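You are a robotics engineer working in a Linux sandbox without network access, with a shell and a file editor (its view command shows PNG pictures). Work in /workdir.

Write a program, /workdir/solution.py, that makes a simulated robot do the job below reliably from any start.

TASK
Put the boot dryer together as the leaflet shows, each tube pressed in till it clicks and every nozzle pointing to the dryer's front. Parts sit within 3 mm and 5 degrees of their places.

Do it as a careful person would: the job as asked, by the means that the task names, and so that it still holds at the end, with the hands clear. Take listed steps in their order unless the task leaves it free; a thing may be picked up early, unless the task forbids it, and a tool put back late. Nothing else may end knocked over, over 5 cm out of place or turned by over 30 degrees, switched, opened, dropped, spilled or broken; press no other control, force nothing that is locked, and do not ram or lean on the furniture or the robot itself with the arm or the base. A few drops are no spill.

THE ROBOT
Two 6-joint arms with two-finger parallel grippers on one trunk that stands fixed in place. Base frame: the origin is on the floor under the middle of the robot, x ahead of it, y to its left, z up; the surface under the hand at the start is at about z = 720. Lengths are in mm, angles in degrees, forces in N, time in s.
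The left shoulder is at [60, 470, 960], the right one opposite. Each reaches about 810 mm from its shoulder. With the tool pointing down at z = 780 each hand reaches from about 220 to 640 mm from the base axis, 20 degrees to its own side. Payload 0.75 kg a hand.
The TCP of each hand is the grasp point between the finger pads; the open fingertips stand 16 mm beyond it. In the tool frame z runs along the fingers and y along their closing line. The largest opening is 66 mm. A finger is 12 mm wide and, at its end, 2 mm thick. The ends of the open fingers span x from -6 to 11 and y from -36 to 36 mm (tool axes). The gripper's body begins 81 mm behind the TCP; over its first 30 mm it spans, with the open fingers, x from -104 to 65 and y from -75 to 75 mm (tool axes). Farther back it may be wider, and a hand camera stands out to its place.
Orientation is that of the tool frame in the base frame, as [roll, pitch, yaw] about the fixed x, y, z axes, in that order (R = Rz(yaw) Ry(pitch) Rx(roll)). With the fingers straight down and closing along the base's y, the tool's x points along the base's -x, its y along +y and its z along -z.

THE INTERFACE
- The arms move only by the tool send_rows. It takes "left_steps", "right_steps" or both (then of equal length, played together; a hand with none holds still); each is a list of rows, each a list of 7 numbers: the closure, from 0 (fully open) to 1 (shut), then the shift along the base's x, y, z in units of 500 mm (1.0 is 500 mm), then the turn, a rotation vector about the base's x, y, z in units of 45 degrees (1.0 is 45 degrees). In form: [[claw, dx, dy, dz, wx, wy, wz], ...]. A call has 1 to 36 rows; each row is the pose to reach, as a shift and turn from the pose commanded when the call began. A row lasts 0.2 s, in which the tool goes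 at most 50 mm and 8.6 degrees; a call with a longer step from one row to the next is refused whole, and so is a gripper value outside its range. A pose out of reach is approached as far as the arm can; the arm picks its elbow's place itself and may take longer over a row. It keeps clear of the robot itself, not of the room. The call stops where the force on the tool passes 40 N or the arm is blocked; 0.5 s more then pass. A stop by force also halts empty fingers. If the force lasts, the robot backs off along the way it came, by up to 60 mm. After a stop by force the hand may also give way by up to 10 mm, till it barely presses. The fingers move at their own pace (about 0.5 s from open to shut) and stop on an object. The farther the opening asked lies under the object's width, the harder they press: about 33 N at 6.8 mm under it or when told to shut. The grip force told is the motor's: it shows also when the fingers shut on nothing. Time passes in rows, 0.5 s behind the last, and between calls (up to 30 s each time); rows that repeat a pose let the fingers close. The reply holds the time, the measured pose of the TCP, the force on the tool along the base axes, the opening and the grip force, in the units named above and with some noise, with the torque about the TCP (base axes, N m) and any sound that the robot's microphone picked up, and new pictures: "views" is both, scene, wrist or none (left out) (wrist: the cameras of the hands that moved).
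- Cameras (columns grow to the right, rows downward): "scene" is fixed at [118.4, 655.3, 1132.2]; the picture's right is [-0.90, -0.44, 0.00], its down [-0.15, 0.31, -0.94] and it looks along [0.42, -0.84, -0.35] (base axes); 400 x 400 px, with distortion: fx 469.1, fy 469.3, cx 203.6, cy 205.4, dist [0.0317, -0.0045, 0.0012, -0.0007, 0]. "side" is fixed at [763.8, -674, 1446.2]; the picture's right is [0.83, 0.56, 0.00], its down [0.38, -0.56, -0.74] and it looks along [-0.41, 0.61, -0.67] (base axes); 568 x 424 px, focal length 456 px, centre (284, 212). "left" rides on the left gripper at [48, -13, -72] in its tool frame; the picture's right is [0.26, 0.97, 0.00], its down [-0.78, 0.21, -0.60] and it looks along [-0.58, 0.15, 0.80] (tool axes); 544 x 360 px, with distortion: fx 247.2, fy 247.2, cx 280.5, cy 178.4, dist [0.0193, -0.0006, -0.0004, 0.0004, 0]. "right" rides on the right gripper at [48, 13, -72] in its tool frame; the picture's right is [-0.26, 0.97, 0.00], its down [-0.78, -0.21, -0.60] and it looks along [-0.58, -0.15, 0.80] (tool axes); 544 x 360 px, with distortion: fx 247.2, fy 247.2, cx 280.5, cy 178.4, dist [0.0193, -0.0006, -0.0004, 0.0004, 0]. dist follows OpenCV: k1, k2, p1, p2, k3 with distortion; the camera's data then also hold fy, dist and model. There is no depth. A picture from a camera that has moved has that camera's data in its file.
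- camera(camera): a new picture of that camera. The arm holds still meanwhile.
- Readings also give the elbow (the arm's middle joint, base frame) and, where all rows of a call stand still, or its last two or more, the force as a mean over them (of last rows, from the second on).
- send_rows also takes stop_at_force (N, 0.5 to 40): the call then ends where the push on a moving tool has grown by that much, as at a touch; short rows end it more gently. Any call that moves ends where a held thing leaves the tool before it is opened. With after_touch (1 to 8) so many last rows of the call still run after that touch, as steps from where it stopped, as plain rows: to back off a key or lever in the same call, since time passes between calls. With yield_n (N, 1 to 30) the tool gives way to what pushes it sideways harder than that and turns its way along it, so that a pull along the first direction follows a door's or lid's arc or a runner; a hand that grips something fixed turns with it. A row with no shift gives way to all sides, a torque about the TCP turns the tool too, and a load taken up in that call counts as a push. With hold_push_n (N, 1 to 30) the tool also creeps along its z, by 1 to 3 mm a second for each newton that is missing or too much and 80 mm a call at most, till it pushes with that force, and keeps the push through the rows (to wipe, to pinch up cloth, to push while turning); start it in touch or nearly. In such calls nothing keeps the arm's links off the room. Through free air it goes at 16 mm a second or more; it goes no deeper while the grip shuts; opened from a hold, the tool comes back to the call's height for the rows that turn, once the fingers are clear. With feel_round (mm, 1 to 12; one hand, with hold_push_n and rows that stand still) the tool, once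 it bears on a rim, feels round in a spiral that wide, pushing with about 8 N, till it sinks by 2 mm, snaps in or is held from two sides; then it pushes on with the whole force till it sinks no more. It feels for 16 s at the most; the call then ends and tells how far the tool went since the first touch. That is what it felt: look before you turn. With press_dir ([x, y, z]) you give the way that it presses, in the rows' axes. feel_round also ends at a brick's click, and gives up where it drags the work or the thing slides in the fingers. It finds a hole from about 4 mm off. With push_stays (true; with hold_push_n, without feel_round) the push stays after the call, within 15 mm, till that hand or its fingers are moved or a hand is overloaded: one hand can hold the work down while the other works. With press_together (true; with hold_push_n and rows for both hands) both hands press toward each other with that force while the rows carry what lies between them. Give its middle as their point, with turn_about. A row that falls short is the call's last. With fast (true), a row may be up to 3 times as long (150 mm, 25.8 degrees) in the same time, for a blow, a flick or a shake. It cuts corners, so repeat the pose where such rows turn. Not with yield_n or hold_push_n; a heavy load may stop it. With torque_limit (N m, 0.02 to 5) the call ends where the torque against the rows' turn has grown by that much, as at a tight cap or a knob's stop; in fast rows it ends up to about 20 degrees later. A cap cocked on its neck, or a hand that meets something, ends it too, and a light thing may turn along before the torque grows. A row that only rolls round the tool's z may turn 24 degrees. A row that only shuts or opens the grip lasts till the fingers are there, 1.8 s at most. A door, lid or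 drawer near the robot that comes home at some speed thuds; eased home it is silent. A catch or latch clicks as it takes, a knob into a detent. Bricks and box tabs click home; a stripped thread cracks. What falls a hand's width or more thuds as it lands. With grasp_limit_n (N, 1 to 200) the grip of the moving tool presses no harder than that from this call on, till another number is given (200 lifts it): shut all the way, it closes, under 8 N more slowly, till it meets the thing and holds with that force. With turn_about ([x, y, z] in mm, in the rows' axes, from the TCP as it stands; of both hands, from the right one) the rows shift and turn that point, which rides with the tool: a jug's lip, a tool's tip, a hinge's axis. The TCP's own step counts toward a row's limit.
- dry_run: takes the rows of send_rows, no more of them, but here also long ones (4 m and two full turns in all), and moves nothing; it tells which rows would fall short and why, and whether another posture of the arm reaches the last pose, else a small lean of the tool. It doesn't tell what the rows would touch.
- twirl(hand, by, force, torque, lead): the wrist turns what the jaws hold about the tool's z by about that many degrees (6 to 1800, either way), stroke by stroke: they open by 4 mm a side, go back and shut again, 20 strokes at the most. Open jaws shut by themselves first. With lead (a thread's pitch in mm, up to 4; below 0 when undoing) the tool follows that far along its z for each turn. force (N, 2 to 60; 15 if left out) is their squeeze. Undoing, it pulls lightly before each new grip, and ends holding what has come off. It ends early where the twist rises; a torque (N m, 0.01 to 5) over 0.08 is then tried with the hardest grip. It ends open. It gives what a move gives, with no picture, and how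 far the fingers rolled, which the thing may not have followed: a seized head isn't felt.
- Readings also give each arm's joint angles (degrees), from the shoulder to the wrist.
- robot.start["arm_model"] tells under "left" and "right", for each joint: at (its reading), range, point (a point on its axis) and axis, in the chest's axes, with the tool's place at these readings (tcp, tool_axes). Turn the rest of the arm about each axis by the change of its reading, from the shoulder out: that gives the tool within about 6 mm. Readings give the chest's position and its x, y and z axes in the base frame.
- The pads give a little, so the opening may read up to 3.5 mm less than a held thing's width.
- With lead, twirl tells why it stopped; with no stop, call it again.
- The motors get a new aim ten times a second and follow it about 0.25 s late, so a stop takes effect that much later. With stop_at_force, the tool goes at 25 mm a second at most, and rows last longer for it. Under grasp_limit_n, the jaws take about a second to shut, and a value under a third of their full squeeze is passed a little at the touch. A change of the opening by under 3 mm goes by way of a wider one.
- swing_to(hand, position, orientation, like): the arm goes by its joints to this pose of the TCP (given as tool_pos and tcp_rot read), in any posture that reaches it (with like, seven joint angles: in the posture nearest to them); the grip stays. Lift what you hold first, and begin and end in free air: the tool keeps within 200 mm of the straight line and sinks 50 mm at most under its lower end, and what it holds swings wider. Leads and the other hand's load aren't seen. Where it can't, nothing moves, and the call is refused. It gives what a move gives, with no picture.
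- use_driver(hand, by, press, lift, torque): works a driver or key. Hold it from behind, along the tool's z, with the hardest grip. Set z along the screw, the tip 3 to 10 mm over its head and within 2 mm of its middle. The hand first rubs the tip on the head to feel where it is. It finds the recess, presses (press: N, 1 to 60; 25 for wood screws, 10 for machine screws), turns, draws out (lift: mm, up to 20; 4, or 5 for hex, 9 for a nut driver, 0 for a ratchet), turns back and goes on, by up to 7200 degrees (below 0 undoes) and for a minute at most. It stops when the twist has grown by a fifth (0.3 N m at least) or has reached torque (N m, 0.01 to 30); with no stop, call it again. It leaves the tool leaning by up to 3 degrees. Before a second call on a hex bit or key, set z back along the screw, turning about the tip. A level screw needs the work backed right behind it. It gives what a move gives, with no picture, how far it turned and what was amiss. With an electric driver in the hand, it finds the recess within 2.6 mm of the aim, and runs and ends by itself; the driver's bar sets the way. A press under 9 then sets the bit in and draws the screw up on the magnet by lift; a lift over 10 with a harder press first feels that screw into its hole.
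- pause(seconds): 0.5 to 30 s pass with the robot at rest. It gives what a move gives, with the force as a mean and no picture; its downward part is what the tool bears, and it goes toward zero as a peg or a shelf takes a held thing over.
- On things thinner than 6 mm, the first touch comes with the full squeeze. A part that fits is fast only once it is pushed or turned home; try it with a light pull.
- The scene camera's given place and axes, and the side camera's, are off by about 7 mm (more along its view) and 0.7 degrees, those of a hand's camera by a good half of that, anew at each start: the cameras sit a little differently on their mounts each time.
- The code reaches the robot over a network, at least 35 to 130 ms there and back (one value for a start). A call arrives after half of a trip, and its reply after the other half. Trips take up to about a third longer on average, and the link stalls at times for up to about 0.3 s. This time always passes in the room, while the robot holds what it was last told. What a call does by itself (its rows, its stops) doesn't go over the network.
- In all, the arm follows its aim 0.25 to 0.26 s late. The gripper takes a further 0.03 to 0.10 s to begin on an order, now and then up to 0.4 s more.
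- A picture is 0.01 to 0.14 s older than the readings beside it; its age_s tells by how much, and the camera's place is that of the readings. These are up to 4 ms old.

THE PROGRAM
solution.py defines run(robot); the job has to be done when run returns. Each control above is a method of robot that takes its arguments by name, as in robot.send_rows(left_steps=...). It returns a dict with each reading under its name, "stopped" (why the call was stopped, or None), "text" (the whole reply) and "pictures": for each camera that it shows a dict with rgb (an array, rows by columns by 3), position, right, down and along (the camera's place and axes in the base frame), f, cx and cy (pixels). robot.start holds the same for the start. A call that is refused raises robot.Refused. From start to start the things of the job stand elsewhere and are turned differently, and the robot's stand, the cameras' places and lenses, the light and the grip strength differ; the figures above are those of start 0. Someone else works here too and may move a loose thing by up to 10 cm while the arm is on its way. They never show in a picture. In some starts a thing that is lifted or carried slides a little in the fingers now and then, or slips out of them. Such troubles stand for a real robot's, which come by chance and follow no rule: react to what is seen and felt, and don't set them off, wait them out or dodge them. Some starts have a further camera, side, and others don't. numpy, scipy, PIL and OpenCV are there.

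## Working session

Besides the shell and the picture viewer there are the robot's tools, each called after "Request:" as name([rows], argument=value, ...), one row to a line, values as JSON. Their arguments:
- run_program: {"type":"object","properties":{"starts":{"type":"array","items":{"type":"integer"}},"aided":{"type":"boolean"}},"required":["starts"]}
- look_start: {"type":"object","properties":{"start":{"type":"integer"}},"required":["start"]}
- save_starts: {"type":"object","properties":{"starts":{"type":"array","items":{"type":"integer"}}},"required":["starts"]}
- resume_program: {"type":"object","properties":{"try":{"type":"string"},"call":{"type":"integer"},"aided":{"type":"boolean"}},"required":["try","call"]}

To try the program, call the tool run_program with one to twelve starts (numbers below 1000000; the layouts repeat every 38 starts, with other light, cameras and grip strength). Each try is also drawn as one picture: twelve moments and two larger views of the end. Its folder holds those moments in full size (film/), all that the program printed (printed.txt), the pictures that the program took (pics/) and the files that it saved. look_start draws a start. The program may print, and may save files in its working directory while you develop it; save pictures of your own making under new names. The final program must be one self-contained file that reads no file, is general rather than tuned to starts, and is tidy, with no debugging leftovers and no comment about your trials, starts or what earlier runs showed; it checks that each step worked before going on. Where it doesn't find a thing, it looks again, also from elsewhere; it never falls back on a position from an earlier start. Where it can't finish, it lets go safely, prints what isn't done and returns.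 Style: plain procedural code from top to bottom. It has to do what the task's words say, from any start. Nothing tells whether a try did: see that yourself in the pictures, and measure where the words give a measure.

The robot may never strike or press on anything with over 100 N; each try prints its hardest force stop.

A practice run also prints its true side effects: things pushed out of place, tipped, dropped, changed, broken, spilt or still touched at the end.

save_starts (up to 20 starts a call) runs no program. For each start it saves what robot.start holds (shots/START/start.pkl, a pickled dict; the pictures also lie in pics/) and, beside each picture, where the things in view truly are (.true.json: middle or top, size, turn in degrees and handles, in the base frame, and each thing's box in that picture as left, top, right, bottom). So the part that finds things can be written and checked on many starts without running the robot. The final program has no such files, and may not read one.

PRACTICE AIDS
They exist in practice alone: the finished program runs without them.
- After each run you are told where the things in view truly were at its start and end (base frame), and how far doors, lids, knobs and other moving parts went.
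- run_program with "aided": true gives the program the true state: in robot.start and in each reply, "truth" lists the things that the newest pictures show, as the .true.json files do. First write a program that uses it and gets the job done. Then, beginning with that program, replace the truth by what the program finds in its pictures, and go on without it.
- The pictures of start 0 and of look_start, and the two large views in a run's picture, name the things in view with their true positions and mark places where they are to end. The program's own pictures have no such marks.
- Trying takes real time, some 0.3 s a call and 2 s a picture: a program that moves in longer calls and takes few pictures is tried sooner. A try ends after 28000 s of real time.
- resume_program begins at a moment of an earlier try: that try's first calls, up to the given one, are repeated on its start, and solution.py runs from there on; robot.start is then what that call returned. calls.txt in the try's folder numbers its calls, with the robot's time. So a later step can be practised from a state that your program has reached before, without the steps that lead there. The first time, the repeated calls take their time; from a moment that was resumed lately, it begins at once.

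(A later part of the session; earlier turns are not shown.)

```bash
cd /workdir; ls; ls src dev tools runs; wc -l src/*.py; cat src/a_geometry.py src/b_arms.py
```

```text
dev
pics
runs
shots
solution.py
src
src_v0
start0
tools
v
dev:
F.json
G.json
__pycache__
build.sh
core.py
exp.py
fing.py
fr.py
fr2.py
geo.py
geo2.py
geo3.py
harness.py
kerr.py
kin.py
vis.py
vs.pkl

runs:
003_start23
004_start4
005_start4
005_start9
006_start4
007_start4
007_start9
008_start4
009_start9
010_start15
011_start15
012_start4

src:
a_geometry.py
b_arms.py
c_vision.py
d_room.py
e_motion.py
f_plan.py
g_find.py
h_job.py

tools:
board_test.py
g.py
g2.py
grips.py
lock_test.py
mont.py
ov.py
plan_test.py
plot.py
tab.py
  214 src/a_geometry.py
  101 src/b_arms.py
  305 src/c_vision.py
   80 src/d_room.py
  122 src/e_motion.py
  128 src/f_plan.py
  188 src/g_find.py
  205 src/h_job.py
 1343 total
"""Puts the boot dryer together in the leaflet's order.

All planning is done in the work board's frame: the origin lies on the mat under the middle of the
dryer's base, x points to the dryer's back, y to the robot's left, z up. Units: mm, degrees, N.
"""
import cv2
import numpy as np
from numpy.linalg import inv, norm
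from scipy.spatial.transform import Rotation

# ---------------------------------------------------------------- poses

UP = np.array([0.0, 0.0, 1.0])


def unit(v):
    return v / np.maximum(norm(v, axis=-1, keepdims=True), 1e-9)


def turn(vector):
    return Rotation.from_rotvec(vector, degrees=True).as_matrix()


def turn_vector(matrix):
    return Rotation.from_matrix(matrix).as_rotvec(degrees=True)


def about(axis, angle):
    cross, angle = np.cross(np.eye(3), axis), np.radians(angle)[..., None, None]
    return np.eye(3) + np.sin(angle) * cross + (1 - np.cos(angle)) * cross @ cross


def about_y(angle):
    return about((0, 1, 0), angle)


def about_z(angle):
    return about(UP, angle)


def frame(rotation=np.eye(3), at=(0, 0, 0)):
    pose = np.zeros(np.broadcast_shapes(rotation.shape[:-2], np.shape(at)[:-1]) + (4, 4))
    pose[..., :3, :3], pose[..., :3, 3], pose[..., 3, 3] = rotation, at, 1
    return pose


def place(pose, points):
    return np.asarray(points) @ pose[..., :3, :3].swapaxes(-1, -2) + (pose[:, None, :3, 3] if pose.ndim > 2 else pose[:3, 3])


def twist(six):
    """The pose for a shift (three numbers) and a turn vector (three more)."""
    return frame(turn(six[3:]), six[:3])


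def untwist(pose):
    return np.r_[pose[:3, 3], turn_vector(pose[:3, :3])]


def difference(goal, start):
    """Shift and turn, along the outer axes, that lead from one pose to another."""
    return np.r_[goal[:3, 3] - start[:3, 3], turn_vector(goal[:3, :3] @ start[:3, :3].T)]


def moved(pose, six):
    return frame(turn(six[3:]) @ pose[:3, :3], pose[:3, 3] + six[:3])


def shifted(pose, by):
    return frame(pose[..., :3, :3], pose[..., :3, 3] + by)


def backed(tool, by):
    return tool @ frame(at=(0, 0, -by))


def heading(vector):
    return np.degrees(np.arctan2(vector[..., 1], vector[..., 0]))


def wrapped(angle):
    return (angle + 180) % 360 - 180


def lean(pose):
    return np.degrees(np.arccos(np.clip(pose[..., 2, 2], -1, 1)))


def spread(*sigmas):
    return np.diag(np.array(sigmas, float) ** 2)


def grid(*axes):
    return np.stack(np.meshgrid(*axes, indexing="ij"), -1).reshape(-1, len(axes))


# ---------------------------------------------------------------- shapes of the things

RADIUS = 18.5                   # of the tubes and of the nozzles' collars
SPIGOT = 16.7                   # length of the narrow end that goes into a socket or a tube
TUBE_LENGTH = {"long": 156.6, "short": 91.6}
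NOZZLE_BEND = {"orange": (0.2, 54.2, 10.7), "teal": (5.7, 34.7, 6.1)}    # stem, bend's radius, lip
BASE_HALF, BASE_TOP, SOCKET_TOP = (84.8, 124.7), 57.1, 74.9
SOCKETS = {"long": [(42.1, 75), (42.1, -75)], "short": [(-39.9, 45), (-39.9, -45)]}
MAT_MIDDLE, MAT_HALF, MAT_OVER_TABLE = (-29.9, 0), (155.6, 385.6), 11.5
HOLDERS, HOLDER_HALF, HOLDER_TOP = [(55, -215), (55, -320), (-60, -215), (-60, -320)], 25, 18.5
PEGS = [(x, -y) for x, y in HOLDERS]
ROUND = np.array([about_z(a)[:, 0] for a in range(0, 360, 12)])


def loft(rings):
    """A surface through rings of points: corners, four-sided faces, and edges with their two faces."""
    rings = np.array(rings, float)
    points = rings.reshape(-1, 3)
    i = np.arange(len(points)).reshape(rings.shape[:2])
    j, f = np.roll(i, -1, 1), i[:-1]
    faces = np.stack([i[:-1], j[:-1], j[1:], i[1:]], -1).reshape(-1, 4)
    edges = np.vstack([np.stack([i[:-1], i[1:], f, np.roll(f, 1, 1)], -1).reshape(-1, 4),
                       np.stack([i[1:-1], j[1:-1], f[:-1], f[1:]], -1).reshape(-1, 4)])
    corner = points[faces]
    normals = unit(np.cross(corner[:, 2] - corner[:, 0], corner[:, 3] - corner[:, 1]))
    sharp = (normals[edges[:, 2]] * normals[edges[:, 3]]).sum(1) < 0.8
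    return dict(points=points, faces=faces, edges=edges, normals=normals, sharp=sharp)


def join(meshes):
    p = np.cumsum([0] + [len(m["points"]) for m in meshes])
    f = np.cumsum([0] + [len(m["faces"]) for m in meshes])
    whole = {key: np.concatenate([m[key] for m in meshes]) for key in ("points", "normals", "sharp")}
    whole["faces"] = np.vstack([m["faces"] + a for m, a in zip(meshes, p)])
    whole["edges"] = np.vstack([m["edges"] + [a, a, b, b] for m, a, b in zip(meshes, p, f)])
    return whole


def circles(profile, middle=(0, 0)):
    return [ROUND * max(r, 0.01) + [*middle, z] for r, z in profile]


def oblong(a, b, z):
    return np.array([[a, b, z], [-a, b, z], [-a, -b, z], [a, -b, z]])


def block(half, low, high, middle):
    rings = [oblong(0.01, 0.01, low), oblong(*half, low), oblong(*half, high), oblong(0.01, 0.01, high)]
    return loft(np.array(rings) + [*middle, 0])


def base_mesh():
    r = 7.1
    arcs = np.array([[about_z(a + b)[:, 0] for b in np.linspace(0, 90, 5)] for a in (0, 90, 180, 270)])
    profile = [(r, 5.5)] + [(max(r * np.cos(a), 0.01), BASE_TOP - r + r * np.sin(a)) for a in np.linspace(0, np.pi / 2, 5)]
    rings = [(oblong(BASE_HALF[0] - r, BASE_HALF[1] - r, z)[:, None] + arcs * out).reshape(-1, 3) for out, z in profile]
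    rings.append(rings[-1] * [1e-4, 1e-4, 1])
    collar = [(23.2, BASE_TOP), (22.9, BASE_TOP), (21, BASE_TOP + 4), (21, SOCKET_TOP), (16.3, SOCKET_TOP),
              (15.2, SOCKET_TOP - 1.3), (15.2, BASE_TOP)]
    return join([loft(rings)] + [loft(circles(collar, at)) for pair in SOCKETS.values() for at in pair])


def tube_mesh(length):
    return loft(circles([(12, SPIGOT), (12, 0), (14.8, 0), (14.8, SPIGOT), (18.6, SPIGOT), (18.6, length), (16.6, length),
                         (15.8, length - 0.35), (15.15, length - 1), (15.15, SPIGOT), (12, SPIGOT)]))


def round_sections(profile):
    """Cross sections, each as its middle and its two half axes, for pairs of radius and height."""
    return [[(0, 0, z), (r, 0, 0), (0, r, 0)] for r, z in profile]


def tube_sections(length):
    return np.array(round_sections([(14.8, 3)] + [(RADIUS, z) for z in np.linspace(SPIGOT, length, int(length / 13))]))


def nozzle_sections(stem, radius, lip):
    """The cross sections of a nozzle that stands on its spigot and points along -x."""
    sections = round_sections([(14.7, 3), (RADIUS, 23)])
    sweep = np.radians(75)
    length = stem + radius * sweep + lip
    for s in np.r_[0, stem + radius * sweep * np.linspace(0, 1, 9), length]:
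        angle = np.clip((s - stem) / radius, 0, sweep)
        across, _, along = about_y(-np.degrees(angle)).T
        middle = radius * across + [-radius, 0, 31.3 + min(s, stem)] + max(0, s - stem - radius * sweep) * along
        flare = (s / length) ** 0.7
        sections.append([middle, (16.5 - 8.5 * flare) * across, (0, 16.5 + 4.4 * flare, 0)])
    return np.array(sections)


def ring(section, scale=1.0):
    return section[0] + scale * ROUND[:, :2] @ section[1:]


def nozzle_mesh(sections):
    step = 0.05 * unit(np.cross(*sections[-1, 1:]))
    mouth = [ring(sections[-1], 0.765), ring(sections[-1], 0.765) + step, ring(sections[-1], 0.001) + step]
    return loft(circles([(0, 0), (14.7, 0), (14.7, SPIGOT), (18.4, SPIGOT), (18.4, 30.3)])
                + [ring(section) for section in sections[2:]] + mouth)


def finger_rings(opening, back):
    """Both fingers in the tool's frame, from their tips back to z = back."""
    tip = np.array([(7.8, 0, 16), (-1.9, 0, 16), (-1.9, 2, 16), (7.8, 2, 16)])
    knee = np.array([(19, 4, -40), (-21.6, 5.3, -40), (-21.6, 26.3, -40), (19, 26.3, -40)])
    rings = np.array([tip.mean(0) + (tip - tip.mean(0)) * 1e-3, tip, tip + (knee - tip) * (16 - back) / 56])
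    rings = rings + [0, opening / 2, 0]
    return rings, (rings * [1, -1, 1])[:, ::-1]


SECTIONS = {kind: tube_sections(length) for kind, length in TUBE_LENGTH.items()}
SECTIONS.update({kind: nozzle_sections(*bend) for kind, bend in NOZZLE_BEND.items()})
MESH = {kind: tube_mesh(length) for kind, length in TUBE_LENGTH.items()}
MESH.update({kind: nozzle_mesh(SECTIONS[kind]) for kind in NOZZLE_BEND})
MESH["base"] = base_mesh()
MESH["board"] = join([block(MAT_HALF, -0.1, 0, MAT_MIDDLE)]
                     + [block((HOLDER_HALF, HOLDER_HALF), 0, HOLDER_TOP, at) for at in HOLDERS])


# ---------------------------------------------------------------- what is known while the job goes on

SIDE = {"left": -1, "right": 1}
NOW = {}        # the robot, its latest reply, where it stands by the board, the pictures that still hold
ARMS = {}       # for each hand: its calibration, the friction in its joints, what it holds
THINGS = []     # board, base and the parts found: kind, pose, how uncertain that is, state

# ---------------------------------------------------------------- the arms' geometry

UPPER_ARM, FOREARM, HAND, ELBOW_OFFSET = 305.9, 300.0, 200.0, 11.31
JOINT_LOW = np.array([-170, -70, 20, -169, 8, -170])        # the wrist keeps off its straight posture
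JOINT_HIGH = np.array([170, 67, 160, 169, 121, 170])
ARM_DOUBT = spread(0.8, 0.8, 0.8, 2.5, 2.5, 2.5, 20, 20, 4, 0.3, 0.3, 1.5, 0.7, 0.7, 0.7, 0.25, 0.25, 0.25)


def other_hand(hand):
    return "left" if hand == "right" else "right"


def shoulder(hand):
    return np.array([60.0, -470.0 * SIDE[hand], 960.0])


def chain(hand, q):
    """The frames of shoulder, forearm, wrist and tool in the robot's frame, at these joint angles."""
    s, q = SIDE[hand], np.moveaxis(q, -1, 0)
    swivel = frame(about_z(s * q[0]), shoulder(hand))
    forearm = swivel @ frame(about_y(q[1] + ELBOW_OFFSET)) @ frame(about_y(q[2] - ELBOW_OFFSET), UPPER_ARM * UP)
    wrist = forearm @ frame(about_z(s * q[3]), FOREARM * UP)
    return swivel, forearm, wrist, wrist @ frame(about_y(q[4])) @ frame(about_z(s * q[5]), HAND * UP)


def jacobian(hand, q):
    swivel, forearm, wrist, tool = (pose[:3] for pose in chain(hand, q))
    s = SIDE[hand]
    axes = np.array([s * UP, swivel[:, 1], swivel[:, 1], s * wrist[:, 2], wrist[:, 1], s * tool[:, 2]])
    places = np.array([swivel, swivel, forearm, wrist, wrist, wrist])[..., 3]
    return np.vstack([np.radians(np.cross(axes, tool[:, 3] - places)).T, axes.T])


def dead_band(hand, q):
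    """How far friction lets each joint trail its aim; at the shoulder that grows with the reach."""
    reach = norm(chain(hand, q)[3][:2, 3] - shoulder(hand)[:2])
    return np.array([0.11, 0.27 + reach / 1250, 0.2, 0.04, 0.08, 0.0])


def posture(hand, tool):
    """The joint angles for a tool pose in the robot's frame; beyond its reach the elbow is straight."""
    s = SIDE[hand]
    wrist = tool[..., :3, 3] - HAND * tool[..., :3, 2] - shoulder(hand)
    far = norm(wrist, axis=-1)
    slope, upper, lower = np.degrees(np.arccos(np.clip(
        [wrist[..., 2] / far, (UPPER_ARM ** 2 + far ** 2 - FOREARM ** 2) / (2 * UPPER_ARM * far),
         (FOREARM ** 2 + far ** 2 - UPPER_ARM ** 2) / (2 * FOREARM * far)], -1, 1)))
    m = about_y(-slope - lower) @ about_z(-heading(wrist)) @ tool[..., :3, :3]
    return np.stack([s * heading(wrist), slope - upper - ELBOW_OFFSET, lower + upper + ELBOW_OFFSET,
                     s * heading(m[..., 2]), lean(m), s * heading(m[..., 2, :2] * [-1, 1])], -1)


def joint_room(q):
    """How many degrees the joint nearest to a limit has left."""
    return np.minimum(q - JOINT_LOW, JOINT_HIGH - q).min(-1)


def read_tool(hand):
    rotation = Rotation.from_euler("xyz", NOW["reply"][hand + "_tcp_rot"], degrees=True).as_matrix()
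    return frame(rotation, NOW["reply"][hand + "_tool_pos"])


def read_joints(hand):
    return posture(hand, read_tool(hand))


def read_opening(hand):
    return NOW["reply"][hand + "_grip_width"]


def arm_foot(hand):
    """The robot's frame over the board, as this arm's calibration has it."""
    return NOW["stand"] @ frame(at=shoulder(hand)) @ twist(ARMS[hand]["error"][6:12]) @ frame(at=-shoulder(hand))


def true_tool(hand, q=None):
    """Where the tool truly is over the board, at these joint readings or at the present ones.

    The calibration has 18 numbers: the joints' offsets, a twist of the shoulder, a twist of the tool.
    """
    error = ARMS[hand]["error"]
    return arm_foot(hand) @ chain(hand, (read_joints(hand) if q is None else q) + error[:6])[3] @ twist(error[12:])


def true_posture(hand, tool):
    """The joint readings at which the tool truly has this pose over the board."""
    error = ARMS[hand]["error"]
    return posture(hand, inv(arm_foot(hand)) @ tool @ inv(twist(error[12:]))) - error[:6]


def set_up_arm(hand):
    ARMS[hand] = dict(error=np.zeros(18), doubt=ARM_DOUBT, looks=0, slack=np.zeros(6), claw=0.0, holds=None,
                      mount=inv(camera_pose(NOW["reply"]["pictures"][hand])) @ read_tool(hand))
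```

```bash
cd /workdir; cat src/c_vision.py src/d_room.py
```

```text
# ---------------------------------------------------------------- pictures and the edges in them


def camera_pose(picture):
    axes = np.array([picture["right"], picture["down"], picture["along"]]).T
    return frame(Rotation.from_matrix(axes).as_matrix(), picture["position"])


def make_view(picture):
    """The picture without distortion, and the slopes of its log brightness in each colour."""
    lens = np.array([[picture["f"], 0, picture["cx"]], [0, picture.get("fy", picture["f"]), picture["cy"]], [0, 0, 1]])
    rows, columns = picture["rgb"].shape[:2]
    u, v = cv2.initUndistortRectifyMap(lens, np.array(picture.get("dist", np.zeros(5)), float), None, lens,
                                       (columns, rows), cv2.CV_32FC1)
    rgb = cv2.remap(np.ascontiguousarray(picture["rgb"]), u, v, cv2.INTER_CUBIC, borderMode=cv2.BORDER_REPLICATE)
    level = cv2.GaussianBlur(np.log(rgb.astype(np.float32) + 20), (0, 0), 0.7)
    return dict(rgb=rgb, lens=lens, level=level, blind=(u < 3) | (v < 3) | (u > columns - 4) | (v > rows - 4),
                slopes=[cv2.Scharr(level, -1, 1, 0) / 32, cv2.Scharr(level, -1, 0, 1) / 32], maps={})


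def project(view, points):
    return points[..., :2] / np.maximum(points[..., 2:], 1) * np.diag(view["lens"])[:2] + view["lens"][:2, 2]


def pixel_index(view, pixels):
    rows, columns = view["blind"].shape
    return np.clip(pixels[..., 1] + 0.5, 0, rows - 1).astype(int), np.clip(pixels[..., 0] + 0.5, 0, columns - 1).astype(int)


def blind_fingers(view, hand):
    """Marks the part of a hand camera's picture that its fingers cover."""
    covered = np.zeros(view["blind"].shape, np.uint8)
    for rings in finger_rings(read_opening(hand), -66):
        corners = project(view, place(ARMS[hand]["mount"], rings.reshape(-1, 3)))
        cv2.fillConvexPoly(covered, cv2.convexHull(corners.round().astype(np.int32)), 1)
    view["blind"] = view["blind"] | (cv2.dilate(covered, np.ones((9, 9))) > 0)


def outline(view, mesh, pose, gap=3.0):
    """Points every few pixels along a mesh's silhouette and creases; pose is in the camera's frame."""
    points, normals, edges = place(pose, mesh["points"]), mesh["normals"] @ pose[:3, :3].T, mesh["edges"]
    facing = (normals * points[mesh["faces"]].mean(1)).sum(1) < 0
    one, other = facing[edges[:, 2]], facing[edges[:, 3]]
    k = np.flatnonzero((one != other) | (mesh["sharp"] & (one | other)))
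    length = norm(np.cross(unit(points[edges[k, 0]]), unit(points[edges[k, 1]])), axis=1) * view["lens"][0, 0]
    count = np.diff(np.floor(np.r_[0, np.cumsum(length / gap)])).astype(int)
    share = (np.arange(count.sum()) - np.repeat(np.cumsum(count) - count, count) + 0.5) / np.repeat(count, count)
    k = np.repeat(k, count)
    a, b = points[edges[k, 0]], points[edges[k, 1]]
    at, out = a + (b - a) * share[:, None], unit(normals[edges[k, 2]] + normals[edges[k, 3]])
    along = np.where(mesh["sharp"][k, None], b - a, np.cross(out, at))
    across = np.cross(at, along)
    across *= np.sign((across * out).sum(1))[:, None]
    return dict(at=at, along=unit(along), out=out, across=unit(across[:, :2]), rim=(one != other)[k])


def subset(line, keep):
    return {key: values[keep] for key, values in line.items()}


def in_sight(view, points):
    return (points[..., 2] > 15) & ~view["blind"][pixel_index(view, project(view, points))]


def hidden_by(points, mesh, pose):
    """Which of the points (camera frame) lie behind a face of the mesh."""
    corners, normals = place(pose, mesh["points"]), mesh["normals"] @ pose[:3, :3].T
    faces = corners[mesh["faces"]]
    offsets = (normals * faces.mean(1)).sum(1)
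    faces, normals, offsets = faces[offsets < 0], normals[offsets < 0], offsets[offsets < 0]
    towards = unit(corners.mean(0))
    cone = (unit(corners) @ towards).min()
    near = np.flatnonzero(unit(points) @ towards > (cone - 1e-3 if cone > 0 else -1))
    rays = unit(points[near]).astype(np.float32)
    through = np.ones((len(near), len(faces)), bool)
    for side in range(4):
        through &= rays @ np.cross(faces[:, side - 1], faces[:, side]).T.astype(np.float32) <= 0
    ray, face = np.nonzero(through)
    depth = offsets[face] / np.minimum((rays[ray] * normals[face]).sum(1), -1e-6)
    hidden = np.zeros(len(points), bool)
    hidden[near[ray[depth < norm(points[near[ray]], axis=1) - 1.5]]] = True
    return hidden


def seen_outlines(view, shapes, others=()):
    """The parts of the outlines of shapes, (kind, pose in the camera's frame), that nothing hides."""
    lines = [outline(view, MESH[kind], pose) for kind, pose in shapes]
    lines = [subset(line, in_sight(view, line["at"])) for line in lines]
    points = np.vstack([line["at"] + 0.4 * line["out"] for line in lines])
    hidden = np.any([hidden_by(points, MESH[kind], pose) for kind, pose in [*shapes, *others]], axis=0)
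    parts = np.split(hidden, np.cumsum([len(line["at"]) for line in lines])[:-1])
    return [subset(line, ~part) for line, part in zip(lines, parts)]


def edge_strength(slope_u, slope_v, across):
    """From 0 to 1: how clearly an edge runs square to this direction; changes of colour count more."""
    def size(change):
        grey = change.mean(-1)
        return np.sqrt(grey ** 2 + 3 * ((change - grey[..., None]) ** 2).sum(-1))

    u, v = across[..., :1], across[..., 1:]
    return np.maximum(size(slope_u * u + slope_v * v) - 1.5 * size(slope_v * u - slope_u * v), 0)


def match_edges(view, line, reach):
    """For each outline point: how many pixels farther out the likeliest edge lies, and how likely it is."""
    if not len(line["at"]):
        return np.zeros(0), np.zeros(0)
    steps = np.arange(-np.ceil(2.5 * max(reach, 1)), np.ceil(2.5 * max(reach, 1)) + 0.1, 0.5)
    pixels = (project(view, line["at"])[:, None] + line["across"][:, None] * steps[:, None]).astype(np.float32)
    strength = edge_strength(*(cv2.remap(s, pixels, None, cv2.INTER_LINEAR) for s in view["slopes"]), line["across"][:, None])
    before, here, after = strength[:, :-2], strength[:, 1:-1], strength[:, 2:]
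    peak = (here >= before) & (here > after) & ~view["blind"][pixel_index(view, pixels[:, 1:-1])]
    offset = np.where(peak, steps[1:-1] + 0.25 * (before - after) / np.minimum(before - 2 * here + after, -1e-9), 0)
    weight = peak * here ** 2 / (here ** 2 + 0.02 ** 2) * np.exp(-0.5 * (offset / reach) ** 2)
    best = np.arange(len(weight)), weight.argmax(1)
    return offset[best], weight[best]


def edge_maps(view, blur):
    """For eight directions, how near a pixel is to such an edge, less the clutter round it."""
    if blur not in view["maps"]:
        maps = []
        for angle in np.arange(8) * 22.5:
            strength = edge_strength(*view["slopes"], about_z(angle)[:2, 0].astype(np.float32)) * ~view["blind"]
            near = cv2.dilate(strength ** 2 / (strength ** 2 + 0.03 ** 2), np.ones((2 * blur - 1, 2 * blur - 1)))
            maps.append((cv2.GaussianBlur(near, (0, 0), blur) - cv2.GaussianBlur(near, (0, 0), 6 * blur)) * ~view["blind"])
        view["maps"][blur] = np.array(maps)
    return view["maps"][blur]


def edge_scores(view, points, along, blur):
    """How well each of many guesses at an outline (guesses, points, 3; camera frame) lies on edges."""
    across = np.cross(points, along)
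    direction = np.round(np.arctan2(across[..., 1], across[..., 0]) * 8 / np.pi).astype(int) % 8
    return (edge_maps(view, blur)[(direction, *pixel_index(view, project(view, points)))] * (points[..., 2] > 15)).sum(-1)


def pixel_motion(view, line, pose):
    """How far each outline point moves outward in the picture with a twist of pose in its own frame."""
    at, across = line["at"], line["across"]
    gain = np.c_[across, -(across * at[:, :2]).sum(1) / at[:, 2]] * view["lens"][0, 0] / at[:, 2:]
    return np.c_[gain @ pose[:3, :3], np.radians(np.cross(at - pose[:3, 3], gain)) @ pose[:3, :3]]


def likeliest_twist(view, line, pose, doubt):
    """Of many twists of pose drawn from its uncertainty, the one that lays the outline best on edges.

    Each round draws more narrowly round the best twists of the round before.
    """
    if len(line["at"]) < 10:
        return np.zeros(6)
    line, random = subset(line, slice(None, None, len(line["at"]) // 200 + 1)), np.random.default_rng(0)
    rounds = [(5000, 1.2, 5), (2500, 0.3, 3), (2500, 0.15, 2)] if blur_in_pixels(view, line, pose, doubt) > 8 else [(2500, 1.2, 2)]
    best = np.zeros((1, 6))
    for count, width, blur in rounds:
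        draws = best[np.arange(count) % len(best)] + width * random.normal(size=(count, 6)) * np.linspace(0, 1.5, count)[:, None] ** 0.4
        twists = draws @ np.linalg.cholesky(doubt).T
        turns = (pose[:3, :3] @ turn(twists[:, 3:]) @ pose[:3, :3].T).transpose(0, 2, 1)
        points = (line["at"] - pose[:3, 3]) @ turns + place(pose, twists[:, :3])[:, None]
        best = draws[np.argsort(0.3 * (draws ** 2).sum(1) - edge_scores(view, points, line["along"] @ turns, blur))[:20]]
    return np.linalg.cholesky(doubt) @ best[0]


def blur_in_pixels(view, line, pose, doubt):
    motion = pixel_motion(view, line, pose)
    return np.sqrt(((motion @ doubt) * motion).sum(1).mean()) if len(motion) else 0.0


def gather(lines):
    return {key: np.concatenate([line[key] for line in lines]) for key in lines[0]}


# ---------------------------------------------------------------- fitting the models to a picture

EDGE_WEIGHT = 0.3       # what one matched edge point tells, in 1 / pixel ** 2
FAIR_MATCH = 0.42       # the share of a thing's outline that lies on edges if the thing is really there
POSE_NOISE = spread(0.4, 0.4, 0.4, 0.12, 0.12, 0.12)        # what the calibration can't explain
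DRIFT = spread(0.12, 0.12, 0.06, 0.03, 0.03, 0.06)          # how far a thing may shift between two pictures


def calibrate_mount(hand, view):
    """Finds where the camera sits on the hand from the edges of the open fingers."""
    mesh = join([loft(rings) for rings in finger_rings(read_opening(hand), -40)])
    given = ARMS[hand]["mount"]

    def silhouette(pose):
        line = outline(view, mesh, pose)
        return subset(line, line["rim"] & in_sight(view, line["at"]))

    line = silhouette(given)
    shifts = grid(np.arange(-8, 8.1), np.arange(-8, 8.1), np.arange(-16, 16.1, 1.5))
    pixels, grey = project(view, line["at"] + shifts[:, None]), view["level"].mean(2)
    inside, outside = (grey[pixel_index(view, pixels + step * line["across"])] for step in (-2.5, 2.5))
    mount = shifted(given, shifts[np.clip(outside - inside, -0.5, 0.5).sum(1).argmax()])
    prior = inv(spread(4, 4, 4, 0.3, 0.3, 0.3))
    for reach in (4, 3, 2, 1.5, 1, 1):
        line = silhouette(mount)
        offset, weight = match_edges(view, line, reach)
        motion, off = pixel_motion(view, line, mount), untwist(inv(given) @ mount)
        weighted = motion.T * weight * EDGE_WEIGHT
        mount = mount @ twist(np.linalg.solve(weighted @ motion + prior, weighted @ offset - prior @ off))
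    return mount, weight.mean()


def calibration_gain(hand):
    """How the tool's pose, in its own frame, changes with each number of the calibration."""
    error, tool = ARMS[hand]["error"], true_tool(hand)
    columns = []
    for k in range(len(error)):
        error[k] += 0.01
        columns.append(untwist(inv(tool) @ true_tool(hand)) / 0.01)
        error[k] -= 0.01
    return np.array(columns).T


def fit_view(view, tool, tool_doubt, things):
    """Fits the tool's pose and the things' poses to the picture together, each held by its uncertainty.

    Returns the twists found (the tool's first), their covariance, and for each thing how well its
    outline matches and how many points of it were in sight.
    """
    mount = view["mount"]
    doubts = [tool_doubt] + [thing["doubt"] for thing in things]
    carried = [thing is view["holds"] for thing in things]
    twists = np.zeros((len(doubts), 6))

    def lay_out():
        camera = mount @ inv(tool @ twist(twists[0]))
        poses = [(mount @ thing["grip"] if held else camera @ thing["pose"]) @ twist(six)
                 for thing, held, six in zip(things, carried, twists[1:])]
        return poses, seen_outlines(view, [(thing["kind"], pose) for thing, pose in zip(things, poses)])

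    poses, lines = lay_out()
    steady = [line for line, held, pose, thing in zip(lines, carried, poses, things)
              if not held and blur_in_pixels(view, line, pose, thing["doubt"]) < 4]
    blur = blur_in_pixels(view, gather(steady), mount, tool_doubt)
    if blur > 3:
        twists[0] = untwist(inv(twist(likeliest_twist(view, gather(steady), mount, tool_doubt))))
        poses, lines = lay_out()
    for k, (line, pose, thing) in enumerate(zip(lines, poses, things), 1):
        own = blur_in_pixels(view, line, pose, thing["doubt"])
        if own > 3:
            twists[k] = likeliest_twist(view, line, pose, thing["doubt"])
        blur = max(blur, own)
    prior = np.zeros((twists.size, twists.size))
    for k, doubt in enumerate(doubts):
        prior[6 * k:6 * k + 6, 6 * k:6 * k + 6] = inv(doubt)
    for reach in (5, 4, 3, 2.5, 2, 1.5, 1.2, 1)[0 if blur > 3 else 3:]:
        poses, lines = lay_out()
        known, pull, quality = prior.copy(), -prior @ twists.ravel(), []
        for k, (line, pose, held) in enumerate(zip(lines, poses, carried), 1):
            offset, weight = match_edges(view, line, reach)
            motion = np.c_[pixel_motion(view, line, mount) * (held - 1), pixel_motion(view, line, pose)]
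            index = np.r_[0:6, 6 * k:6 * k + 6]
            weighted = motion.T * weight * EDGE_WEIGHT
            known[np.ix_(index, index)] += weighted @ motion
            pull[index] += weighted @ offset
            quality.append((weight.mean() if len(weight) else 0.0, len(weight)))
        twists += np.linalg.solve(known, pull).reshape(-1, 6)
    return twists, inv(known), quality


def hand_view(hand, picture):
    view = make_view(picture)
    blind_fingers(view, hand)
    view.update(hand=hand, mount=ARMS[hand]["mount"], holds=ARMS[hand]["holds"])
    return view


def known_things(hand=None):
    """The things whose places are known, with what this hand holds."""
    return [thing for thing in THINGS if thing["state"] not in ("held", "lost") or (hand and thing is ARMS[hand]["holds"])]


def learn_from(view):
    """Improves the hand's calibration and the poses of the things in sight, and notes how they match."""
    hand = view["hand"]
    arm, gain, things = ARMS[hand], calibration_gain(hand), known_things(hand)
    tool, tool_doubt = true_tool(hand), gain @ arm["doubt"] @ gain.T + POSE_NOISE
    twists, doubt, quality = fit_view(view, tool, tool_doubt, things)
    standing = np.array([pair for pair, thing in zip(quality, things) if thing is not arm["holds"]])
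    view["sure"] = standing.prod(1).sum() >= FAIR_MATCH * standing[:, 1].sum()
    view["tool"] = tool @ twist(twists[0] * view["sure"])
    view["camera"] = view["mount"] @ inv(view["tool"])
    if view["sure"]:
        kalman = arm["doubt"] @ gain.T @ inv(tool_doubt)
        arm["error"] += kalman @ twists[0]
        arm["looks"] += 1
        arm["doubt"] = arm["doubt"] - kalman @ (tool_doubt - doubt[:6, :6]) @ kalman.T + ARM_DOUBT * 0.2 ** arm["looks"]
    for k, (thing, (match, count)) in enumerate(zip(things, quality), 1):
        thing["match"], thing["count"] = match, count
        if thing["kind"] != "board" and match > FAIR_MATCH:
            key = "grip" if thing is arm["holds"] else "pose"
            thing[key] = thing[key] @ twist(twists[k])
            thing["doubt"] = doubt[6 * k:6 * k + 6, 6 * k:6 * k + 6] + DRIFT
    return view


def look(hand):
    """Takes a picture with the hand's camera and learns from it; the first ones, far off the guess, are fitted twice."""
    NOW["reply"] = {**NOW["reply"], **NOW["robot"].camera(camera=hand)}
    view = learn_from(hand_view(hand, NOW["reply"]["pictures"][hand]))
    return learn_from(view) if ARMS[hand]["looks"] < 4 else view

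# ---------------------------------------------------------------- keeping clear of things

TIGHT, ROOMY = 8, 22        # the least gap allowed between the hand and a thing, and a comfortable one


def post(low, high, radius, middle=(0, 0), half=(0, 0)):
    """An upright solid, as its pose, half sizes and radius: a box whose sides are swollen by the radius."""
    return frame(at=(*middle, (low + high) / 2)), np.array([*half, (high - low) / 2]), radius


def horn_solid(one, other):
    along, thick = other[0] - one[0], norm(one[1])
    axes = np.array([np.cross((0, 1, 0), unit(along)), (0, 1, 0), unit(along)]).T
    return frame(axes, one[0] + along / 2), np.array([0, other[2, 1] - thick, norm(along) / 2 + 2]), thick


SOLIDS = {kind: [post(0, length, RADIUS)] for kind, length in TUBE_LENGTH.items()}
SOLIDS.update({kind: [post(0, 32, RADIUS)] + [horn_solid(*SECTIONS[kind][[a, b]]) for a, b in ((2, 6), (6, 9), (9, 12))]
               for kind in NOZZLE_BEND})
SOLIDS["base"] = [post(0, BASE_TOP, 7, half=np.subtract(BASE_HALF, 7))]
SOLIDS["base"] += [post(0, SOCKET_TOP, 21, at) for pair in SOCKETS.values() for at in pair]
SOLIDS["board"] = [post(-200, -MAT_OVER_TABLE, 0, half=(900, 1200)), post(-200, 0, 0, MAT_MIDDLE, MAT_HALF)]
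SOLIDS["board"] += [post(-20, HOLDER_TOP, 0, at, (HOLDER_HALF, HOLDER_HALF)) for at in HOLDERS]
SOLIDS["board"] += [post(-20, 20, 11, at) for at in PEGS]
LEAFLET = frame(about_y(36), (128, 0, 0)) @ frame(at=(50, 0, 160)), np.array([50, 330, 162]), 0
PALM = np.array([[(-32, 30), (-76, 76), (-105, -80)],       # in the tool's frame: the fingers' rail,
                 [(-22, 22), (45, 74), (-74, -73)], [(-22, 22), (-74, -45), (-74, -73)],        # its two ends,
                 [(42, 66), (-24, 24), (-94, -71)],         # the camera
                 [(-118, -30), (-24, 24), (-140, -93)]])    # and the bracket opposite
PALM_BALLS = np.vstack([grid(*[np.linspace(a, b, (b - a + 63) // 32 - (b - a < 2)) for a, b in box], [0]) for box in PALM])
ROBOT = [post(773, 833, 0, half=(175, 615))] + [post(833, 1000, 95, shoulder(hand)[:2]) for hand in SIDE]


def solids_of(thing):
    return [(thing["pose"] @ pose, half, radius) for pose, half, radius in SOLIDS[thing["kind"]]]


def room_solids(without=None):
    solids = [LEAFLET] + [(NOW["stand"] @ pose, half, radius) for pose, half, radius in ROBOT]
    return solids + [solid for thing in known_things() if thing is not without for solid in solids_of(thing)]


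def solid_gap(points, half, radius):
    """The distance of points, in a solid's frame, from that solid; below zero inside it."""
    x, y, z = np.moveaxis(np.abs(points) - half, -1, 0)
    side = np.sqrt(np.maximum(x, 0) ** 2 + np.maximum(y, 0) ** 2) + np.minimum(np.maximum(x, y), 0) - radius
    return np.sqrt(np.maximum(side, 0) ** 2 + np.maximum(z, 0) ** 2) + np.minimum(np.maximum(side, z), 0)


def gaps(poses, balls, solids, enough=40.0):
    """For each pose of a body made of balls (x, y, z, radius), its least gap to the solids."""
    middle = balls[:, :3].mean(0, keepdims=True)
    size = (norm(balls[:, :3] - middle, axis=1) + balls[:, 3]).max()
    least = np.full(len(poses), enough)
    for pose, half, radius in solids:
        inside = inv(pose) @ poses
        near = solid_gap(place(inside, middle)[:, 0], half, radius) - size < least
        least[near] = np.minimum(least[near], (solid_gap(place(inside[near], balls[:, :3]), half, radius) - balls[:, 3]).min(1))
    return least


def finger_balls(opening):
    """The fingers' edges; their tips may come nearer to things than the rest of the hand."""
    corners = np.vstack([rings[-1] for back in (16, 5, -8, -24, -40, -56) for rings in finger_rings(opening, back)])
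    return np.c_[corners, np.interp(corners[:, 2], (-40, 0), (-3, -TIGHT))]


def part_balls(kind, pose=np.eye(4), above=0):
    sections = SECTIONS[kind][SECTIONS[kind][:, 0, 2] > above]
    return np.c_[place(pose, sections[:, 0]), sections[:, 2, 1]]


def clearance(hand, q, solids, opening=66, load=None):
    """For each set of joint readings, the least gap of the arm and its load to the solids and to itself."""
    forearm, tool = arm_foot(hand) @ chain(hand, q + ARMS[hand]["error"][:6])[1], true_tool(hand, q)
    balls = [PALM_BALLS, finger_balls(opening)] + ([part_balls(load["kind"], load["grip"])] if load else [])
    return np.min([gaps(tool, np.vstack(balls + [grid([0], [0], (-135, -165, -200), [40])]), solids),
                   gaps(forearm, grid([0], [0], np.linspace(0, 270, 9), [40]), solids),
                   gaps(inv(forearm) @ tool, np.vstack(balls), [post(0, FOREARM - 30, 25)])], axis=0)
```

```bash
cd /workdir; cat src/e_motion.py src/f_plan.py
```

```text
# ---------------------------------------------------------------- moving

PARKED = np.array([0.0, -35, 110, 0, 90, 0])
LIFTS = np.array([(0, -up, fold * up, 0, 0, 0) for up in (0, 6, 12, 20, 30, 45) for fold in (0, 0.5, 1) if up or not fold])
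HIGH = 230          # a hand at this height passes over all loose parts, wherever they stand


def send(hand, rows, **options):
    rows = [[ARMS[hand]["claw"], *(row[:3] / 500).tolist(), *(row[3:] / 45).tolist()] for row in rows]
    reply = NOW["reply"] = NOW["robot"].send_rows(**{hand + "_steps": rows}, **options)
    NOW["clicks"] += "snap" in reply["text"]
    return reply


def set_claw(hand, claw):
    ARMS[hand]["claw"] = float(claw)
    send(hand, [np.zeros(6)] * 3)


def shortened(rows):
    """The rows, with any step that a row may not take cut down to what it may."""
    done = [np.zeros(6)]
    for row in rows:
        step = row - done[-1]
        done.append(done[-1] + step / max(1, norm(step[:3]) / 48, norm(step[3:]) / 8.2))
    return done[1:]


def follow(hand, corners, pace=1.0):
    """Leads the joints through these readings, aiming each ahead by the band in which friction holds it.

    Returns whether the arm went all the way.
    """
    arm, path = ARMS[hand], []
    for a, b in zip([read_joints(hand), *corners], corners):
        probes = chain(hand, np.linspace(a, b, 5))[3]
        steps = 4 * np.array([difference(*pair) for pair in zip(probes[1:], probes)])
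        size = max(norm(steps[:, :3], axis=1).max() / 30, norm(steps[:, 3:], axis=1).max() / 6, np.abs(b - a).max() / 9)
        path += list(np.linspace(a, b, int(size / pace) + 2)[1:])
    for first in range(0, len(path), 34):
        start, slack, rows = read_tool(hand), arm["slack"], []
        q = begun = read_joints(hand)
        behind = jacobian(hand, q) @ slack
        for step in path[first:first + 34]:
            band = dead_band(hand, step)
            slack = np.clip(slack + 10 * (step - q), -band, band)
            q = step
            rows.append(difference(chain(hand, q)[3], start) + jacobian(hand, q) @ slack - behind)
        reply = send(hand, shortened(rows + rows[-1:]))
        stuck = np.abs(read_joints(hand) - begun) < 0.1
        arm["slack"] = np.clip(slack + stuck * (q - read_joints(hand)), -band, band)
        if reply["stopped"]:
            return False
    return True


def go_straight(hand, goal, pace=1.0):
    """Leads the tool along a straight line; returns False where the arm can't do that or is stopped."""
    start = true_tool(hand)
    way = difference(goal, start)
    shares = np.linspace(0, 1, int(max(norm(way[:3]) / 12, norm(way[3:]) / 4)) + 2)
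    path = true_posture(hand, np.array([moved(start, way * share) for share in shares]))
    if joint_room(path).min() < min(joint_room(path[0]), 0) - 3 or np.abs(np.diff(path, axis=0)).max() > 50:
        return False
    return follow(hand, path[1:], pace)


def settle(hand, goal, within=0.8, pace=1.0):
    """Goes straight to a pose of the tool and corrects till it is there; returns whether it came near."""
    for _ in range(5):
        off = difference(goal, true_tool(hand))
        if max(norm(off[:3]), norm(off[3:])) < within:
            break
        if not go_straight(hand, goal, pace):
            return False
    return norm(difference(goal, true_tool(hand))[:3]) < within + 3


def way_cost(hand, a, b, solids, least):
    """The length of the joints' straight way from a to b, the more the nearer it passes to things."""
    length = (np.abs(b - a) * (1, 1, 0.8, 0.3, 0.45, 0.2)).max()
    gap = clearance(hand, np.linspace(a, b, int(length / 1.2) + 2), solids, read_opening(hand), ARMS[hand]["holds"])
    return np.inf if gap.min() < least else length * (1 + 30 * ((1 - gap / 40) ** 3).mean())


def clear_way(hand, end):
    """Joint readings that lead up, across and down to the end without touching anything, or None."""
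    start, solids, load = read_joints(hand), room_solids(), ARMS[hand]["holds"]
    least = min(TIGHT, clearance(hand, np.array([start, end]), solids, read_opening(hand), load).min() - 2)
    low_way = load or norm(difference(true_tool(hand, end), true_tool(hand))[:3]) < 60
    choices = []
    for q in (start, end):
        vias = [via for via in q + LIFTS if joint_room(via) >= min(0, joint_room(q))]
        choices.append([(way_cost(hand, q, via, solids, least) + (0 if low_way else max(HIGH - true_tool(hand, via)[2, 3], 0)), via)
                        for via in vias])
    best, way = np.inf, None
    for cost, a, b in sorted(((up + down, a, b) for up, a in choices[0] for down, b in choices[1]), key=lambda pair: pair[0]):
        if cost + abs(b[0] - a[0]) < best:
            cost += way_cost(hand, a, b, solids, least)
            if cost < best:
                best, way = cost, [a, b, end]
    return way


def park(hand):
    if np.abs(read_joints(hand) - PARKED).max() < 5:
        return True
    way = clear_way(hand, PARKED)
    return way is not None and follow(hand, way)


def travel(hand, goal):
    """Parks the other arm and brings the tool round everything to a pose; returns whether it got there."""
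    end = true_posture(hand, goal)
    way = clear_way(hand, end) if joint_room(end) > 0 else None
    if way is None or not park(other_hand(hand)) or not follow(hand, way[:2]):
        return False
    if np.abs(way[1] - end).max() > 1:
        look(hand)
    end = true_posture(hand, goal)
    return joint_room(end) > -3 and follow(hand, [end])

# ---------------------------------------------------------------- choosing how to take a part and where to set it

YAWS = np.arange(0, 360, 10)
STAND_OFF, RAISE = 65, 40           # how far the hand backs off a part, and lifts it out of its seat
REGRIP = 5                          # the cost of setting a part down and taking it anew


def pointing(azimuth, tilt, at, depth=6):
    """The tool's pose with a point between its pads and its fingers tilted from straight down toward an azimuth."""
    return frame(about_z(azimuth) @ about_y(180 - tilt), at) @ frame(at=(-3, 0, -depth))


def finger_gap(points, opening):
    """The distance of points in the tool's frame from the fingers, apart from their pads."""
    x, y, z = np.moveaxis(points, -1, 0)
    y = np.abs(y) - opening / 2
    return np.max([np.abs(x - 1) - np.interp(z, (-40, 16), (22, 7)), np.interp(z, (-72, -40, 16), (6.5, 4.6, 0)) - y,
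                   y - np.interp(z, (-40, 16), (27, 2)), 5 * (z + 8)], axis=0)


def grips_on(kind):
    """Poses of the tool in a part's frame (styles, azimuths, 4, 4) and what speaks against each.

    A good grip is low, touches the part with the pads alone, and lets the camera see its foot.
    """
    heights, depths = (np.arange(36, TUBE_LENGTH[kind] - 10, 14), [6]) if kind in TUBE_LENGTH else ((24.5, 28), (6, 10))
    styles = grid(heights, np.arange(0, 91, 10), depths)
    tools = np.vstack([pointing(YAWS, tilt, height * UP, depth) for height, tilt, depth in styles])
    skin = place(inv(tools), np.vstack([ring(section) for section in SECTIONS[kind]]))
    palm = np.min([solid_gap(skin - box.mean(1), np.ptp(box, axis=1) / 2, 0).min(1) for box in PALM], axis=0)
    fingers = np.minimum(finger_gap(skin, 2 * RADIUS), finger_gap(skin, 66) - 1).min(1)
    sight = gaps(tools, np.linspace((48, 0, -72, 0), (24, 0, -30, 0), 5), SOLIDS[kind])
    cost = np.where((palm < 4) | (fingers < -2), np.inf, 2 * np.maximum(1 - palm / 14, 0) + np.maximum(1 - fingers / 1.5, 0))
    cost += np.clip(2 - sight / 5, 0, 5) + np.clip((place(inv(tools), [-4 * UP])[:, 0, 0] - 30) / 20, 0, 1.5)
    cost = cost.reshape(len(styles), -1) + styles[:, :1] / 60 + (styles[:, 2:] - 6) / 10
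    usable = np.isfinite(cost).any(1)
    return tools.reshape(len(styles), -1, 4, 4)[usable], cost[usable]


GRIPS = {kind: grips_on(kind) for kind in SECTIONS}


def pose_costs(hand, tools, solids, opening=66, load=None):
    """What speaks against each pose of the tool: joints near their limits and things near the hand."""
    q = true_posture(hand, tools)
    room = np.minimum(q - JOINT_LOW, JOINT_HIGH - q)
    cost = np.where(room.min(1) < 3, np.inf, 3 * (np.maximum(1 - room / (15, 12, 40, 25, 28, 25), 0) ** 2).sum(1))
    reached = np.isfinite(cost)
    gap = clearance(hand, q[reached], solids, opening, load)
    cost[reached] += np.where(gap < TIGHT, np.inf, 3 * np.maximum(1 - gap / ROOMY, 0) ** 2)
    return cost


def work_costs(hand, tools, solids):
    """What speaks against taking or leaving a part at each pose, with the ways in from behind and from above."""
    flat = tools.reshape(-1, 4, 4)
    cost = pose_costs(hand, flat, solids)
    for way, opening in ((backed(flat, STAND_OFF), 66), (shifted(flat, RAISE * UP), 2 * RADIUS), (backed(flat, STAND_OFF / 2), 66)):
        fine = np.isfinite(cost)
        cost[fine] += 0.4 * pose_costs(hand, way[fine], solids, opening)
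    return cost.reshape(tools.shape[:-2])


def grip_costs(kind, pose, solids):
    return np.array([work_costs(hand, pose @ GRIPS[kind][0], solids) for hand in SIDE])


def seat_pose(seat):
    """Where a part's foot is when it sits there. A seat is the thing it is on, a point on that, and its depth."""
    return frame(about_z(heading(THINGS[1]["pose"][:3, 0])), place(seat["on"]["pose"], seat["at"]))


def socket_seat(at):
    return dict(on=THINGS[1], at=(*at, SOCKET_TOP - SPIGOT), depth=SPIGOT, clicks=True)


def tube_seat(tube):
    return dict(on=tube, at=(0, 0, TUBE_LENGTH[tube["kind"]] - SPIGOT), depth=SPIGOT, clicks=False)


def spare_seats(kind):
    """Where a part can be set down to be taken anew: tubes in front of the base, nozzles in holders or on tubes."""
    if kind in TUBE_LENGTH:
        return [dict(on=THINGS[0], at=(-135, y, 0), depth=0, clicks=False) for y in (-120, -60, 0, 60, 120)]
    return ([dict(on=THINGS[0], at=(*at, 2.5), depth=HOLDER_TOP - 2.5, clicks=False) for at in HOLDERS]
            + [tube_seat(tube) for tube in THINGS if tube["state"] == "fast"])


def turned_poses(seat):
    return seat_pose(seat) @ frame(about_z(YAWS))


def finishing_costs(part, seats):
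    """What it costs to bring the part to the first seat: from each seat and yaw, and held in each grip."""
    kind, solids = part["kind"], room_solids(part)
    own = np.array([np.where(gaps(turned_poses(seat), part_balls(kind, above=44), solids) < 4, np.inf, 0) for seat in seats])
    tables = [grip_costs(kind, seat_pose(seat), solids) if np.isfinite(free).any() else np.full((2, *GRIPS[kind][1].shape), np.inf)
              for seat, free in zip(seats, own)]
    tables = np.array([[np.roll(table, -k, -1) for k in range(len(YAWS))] for table in tables])
    standing = np.full(own.shape, np.inf)
    standing[0, :len(YAWS) if kind in TUBE_LENGTH else 1] = 0
    for _ in range(3):
        held = (tables + (standing + own)[..., None, None, None]).min((0, 1)) + GRIPS[kind][1]
        standing = np.minimum(standing, (tables + held).min((2, 3, 4)) + REGRIP)
    return standing + own, held


def plan_move(part, goal):
    """The cheapest first grip on the way to the goal, with the seats where the part may be set down next."""
    kind = part["kind"]
    taking = grip_costs(kind, part["pose"], room_solids(part))
    taking += np.random.default_rng(part["failures"]).random(taking.shape) * min(part["failures"], 3)
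    for seats in ([goal], [goal] + [seat for seat in spare_seats(kind) if norm(seat_pose(seat) - seat_pose(goal)) > 1]):
        standing, held = finishing_costs(part, seats)
        total = taking + held
        if total.min() < REGRIP + 3:
            break
    hand, style, azimuth = np.unravel_index(total.argmin(), total.shape)
    return dict(cost=total.min(), part=part, hand=list(SIDE)[hand], tool=GRIPS[kind][0][style, azimuth], seats=seats, standing=standing)


def choose_seat(hand, plan):
    """The seat and yaw that suit the part as it now lies in the hand, or None."""
    tools = np.array([turned_poses(seat) for seat in plan["seats"]]) @ inv(plan["part"]["grip"])
    cost = plan["standing"] + work_costs(hand, tools, room_solids())
    seat, yaw = np.unravel_index(cost.argmin(), cost.shape)
    return (plan["seats"][seat], YAWS[yaw]) if np.isfinite(cost.min()) else None
```

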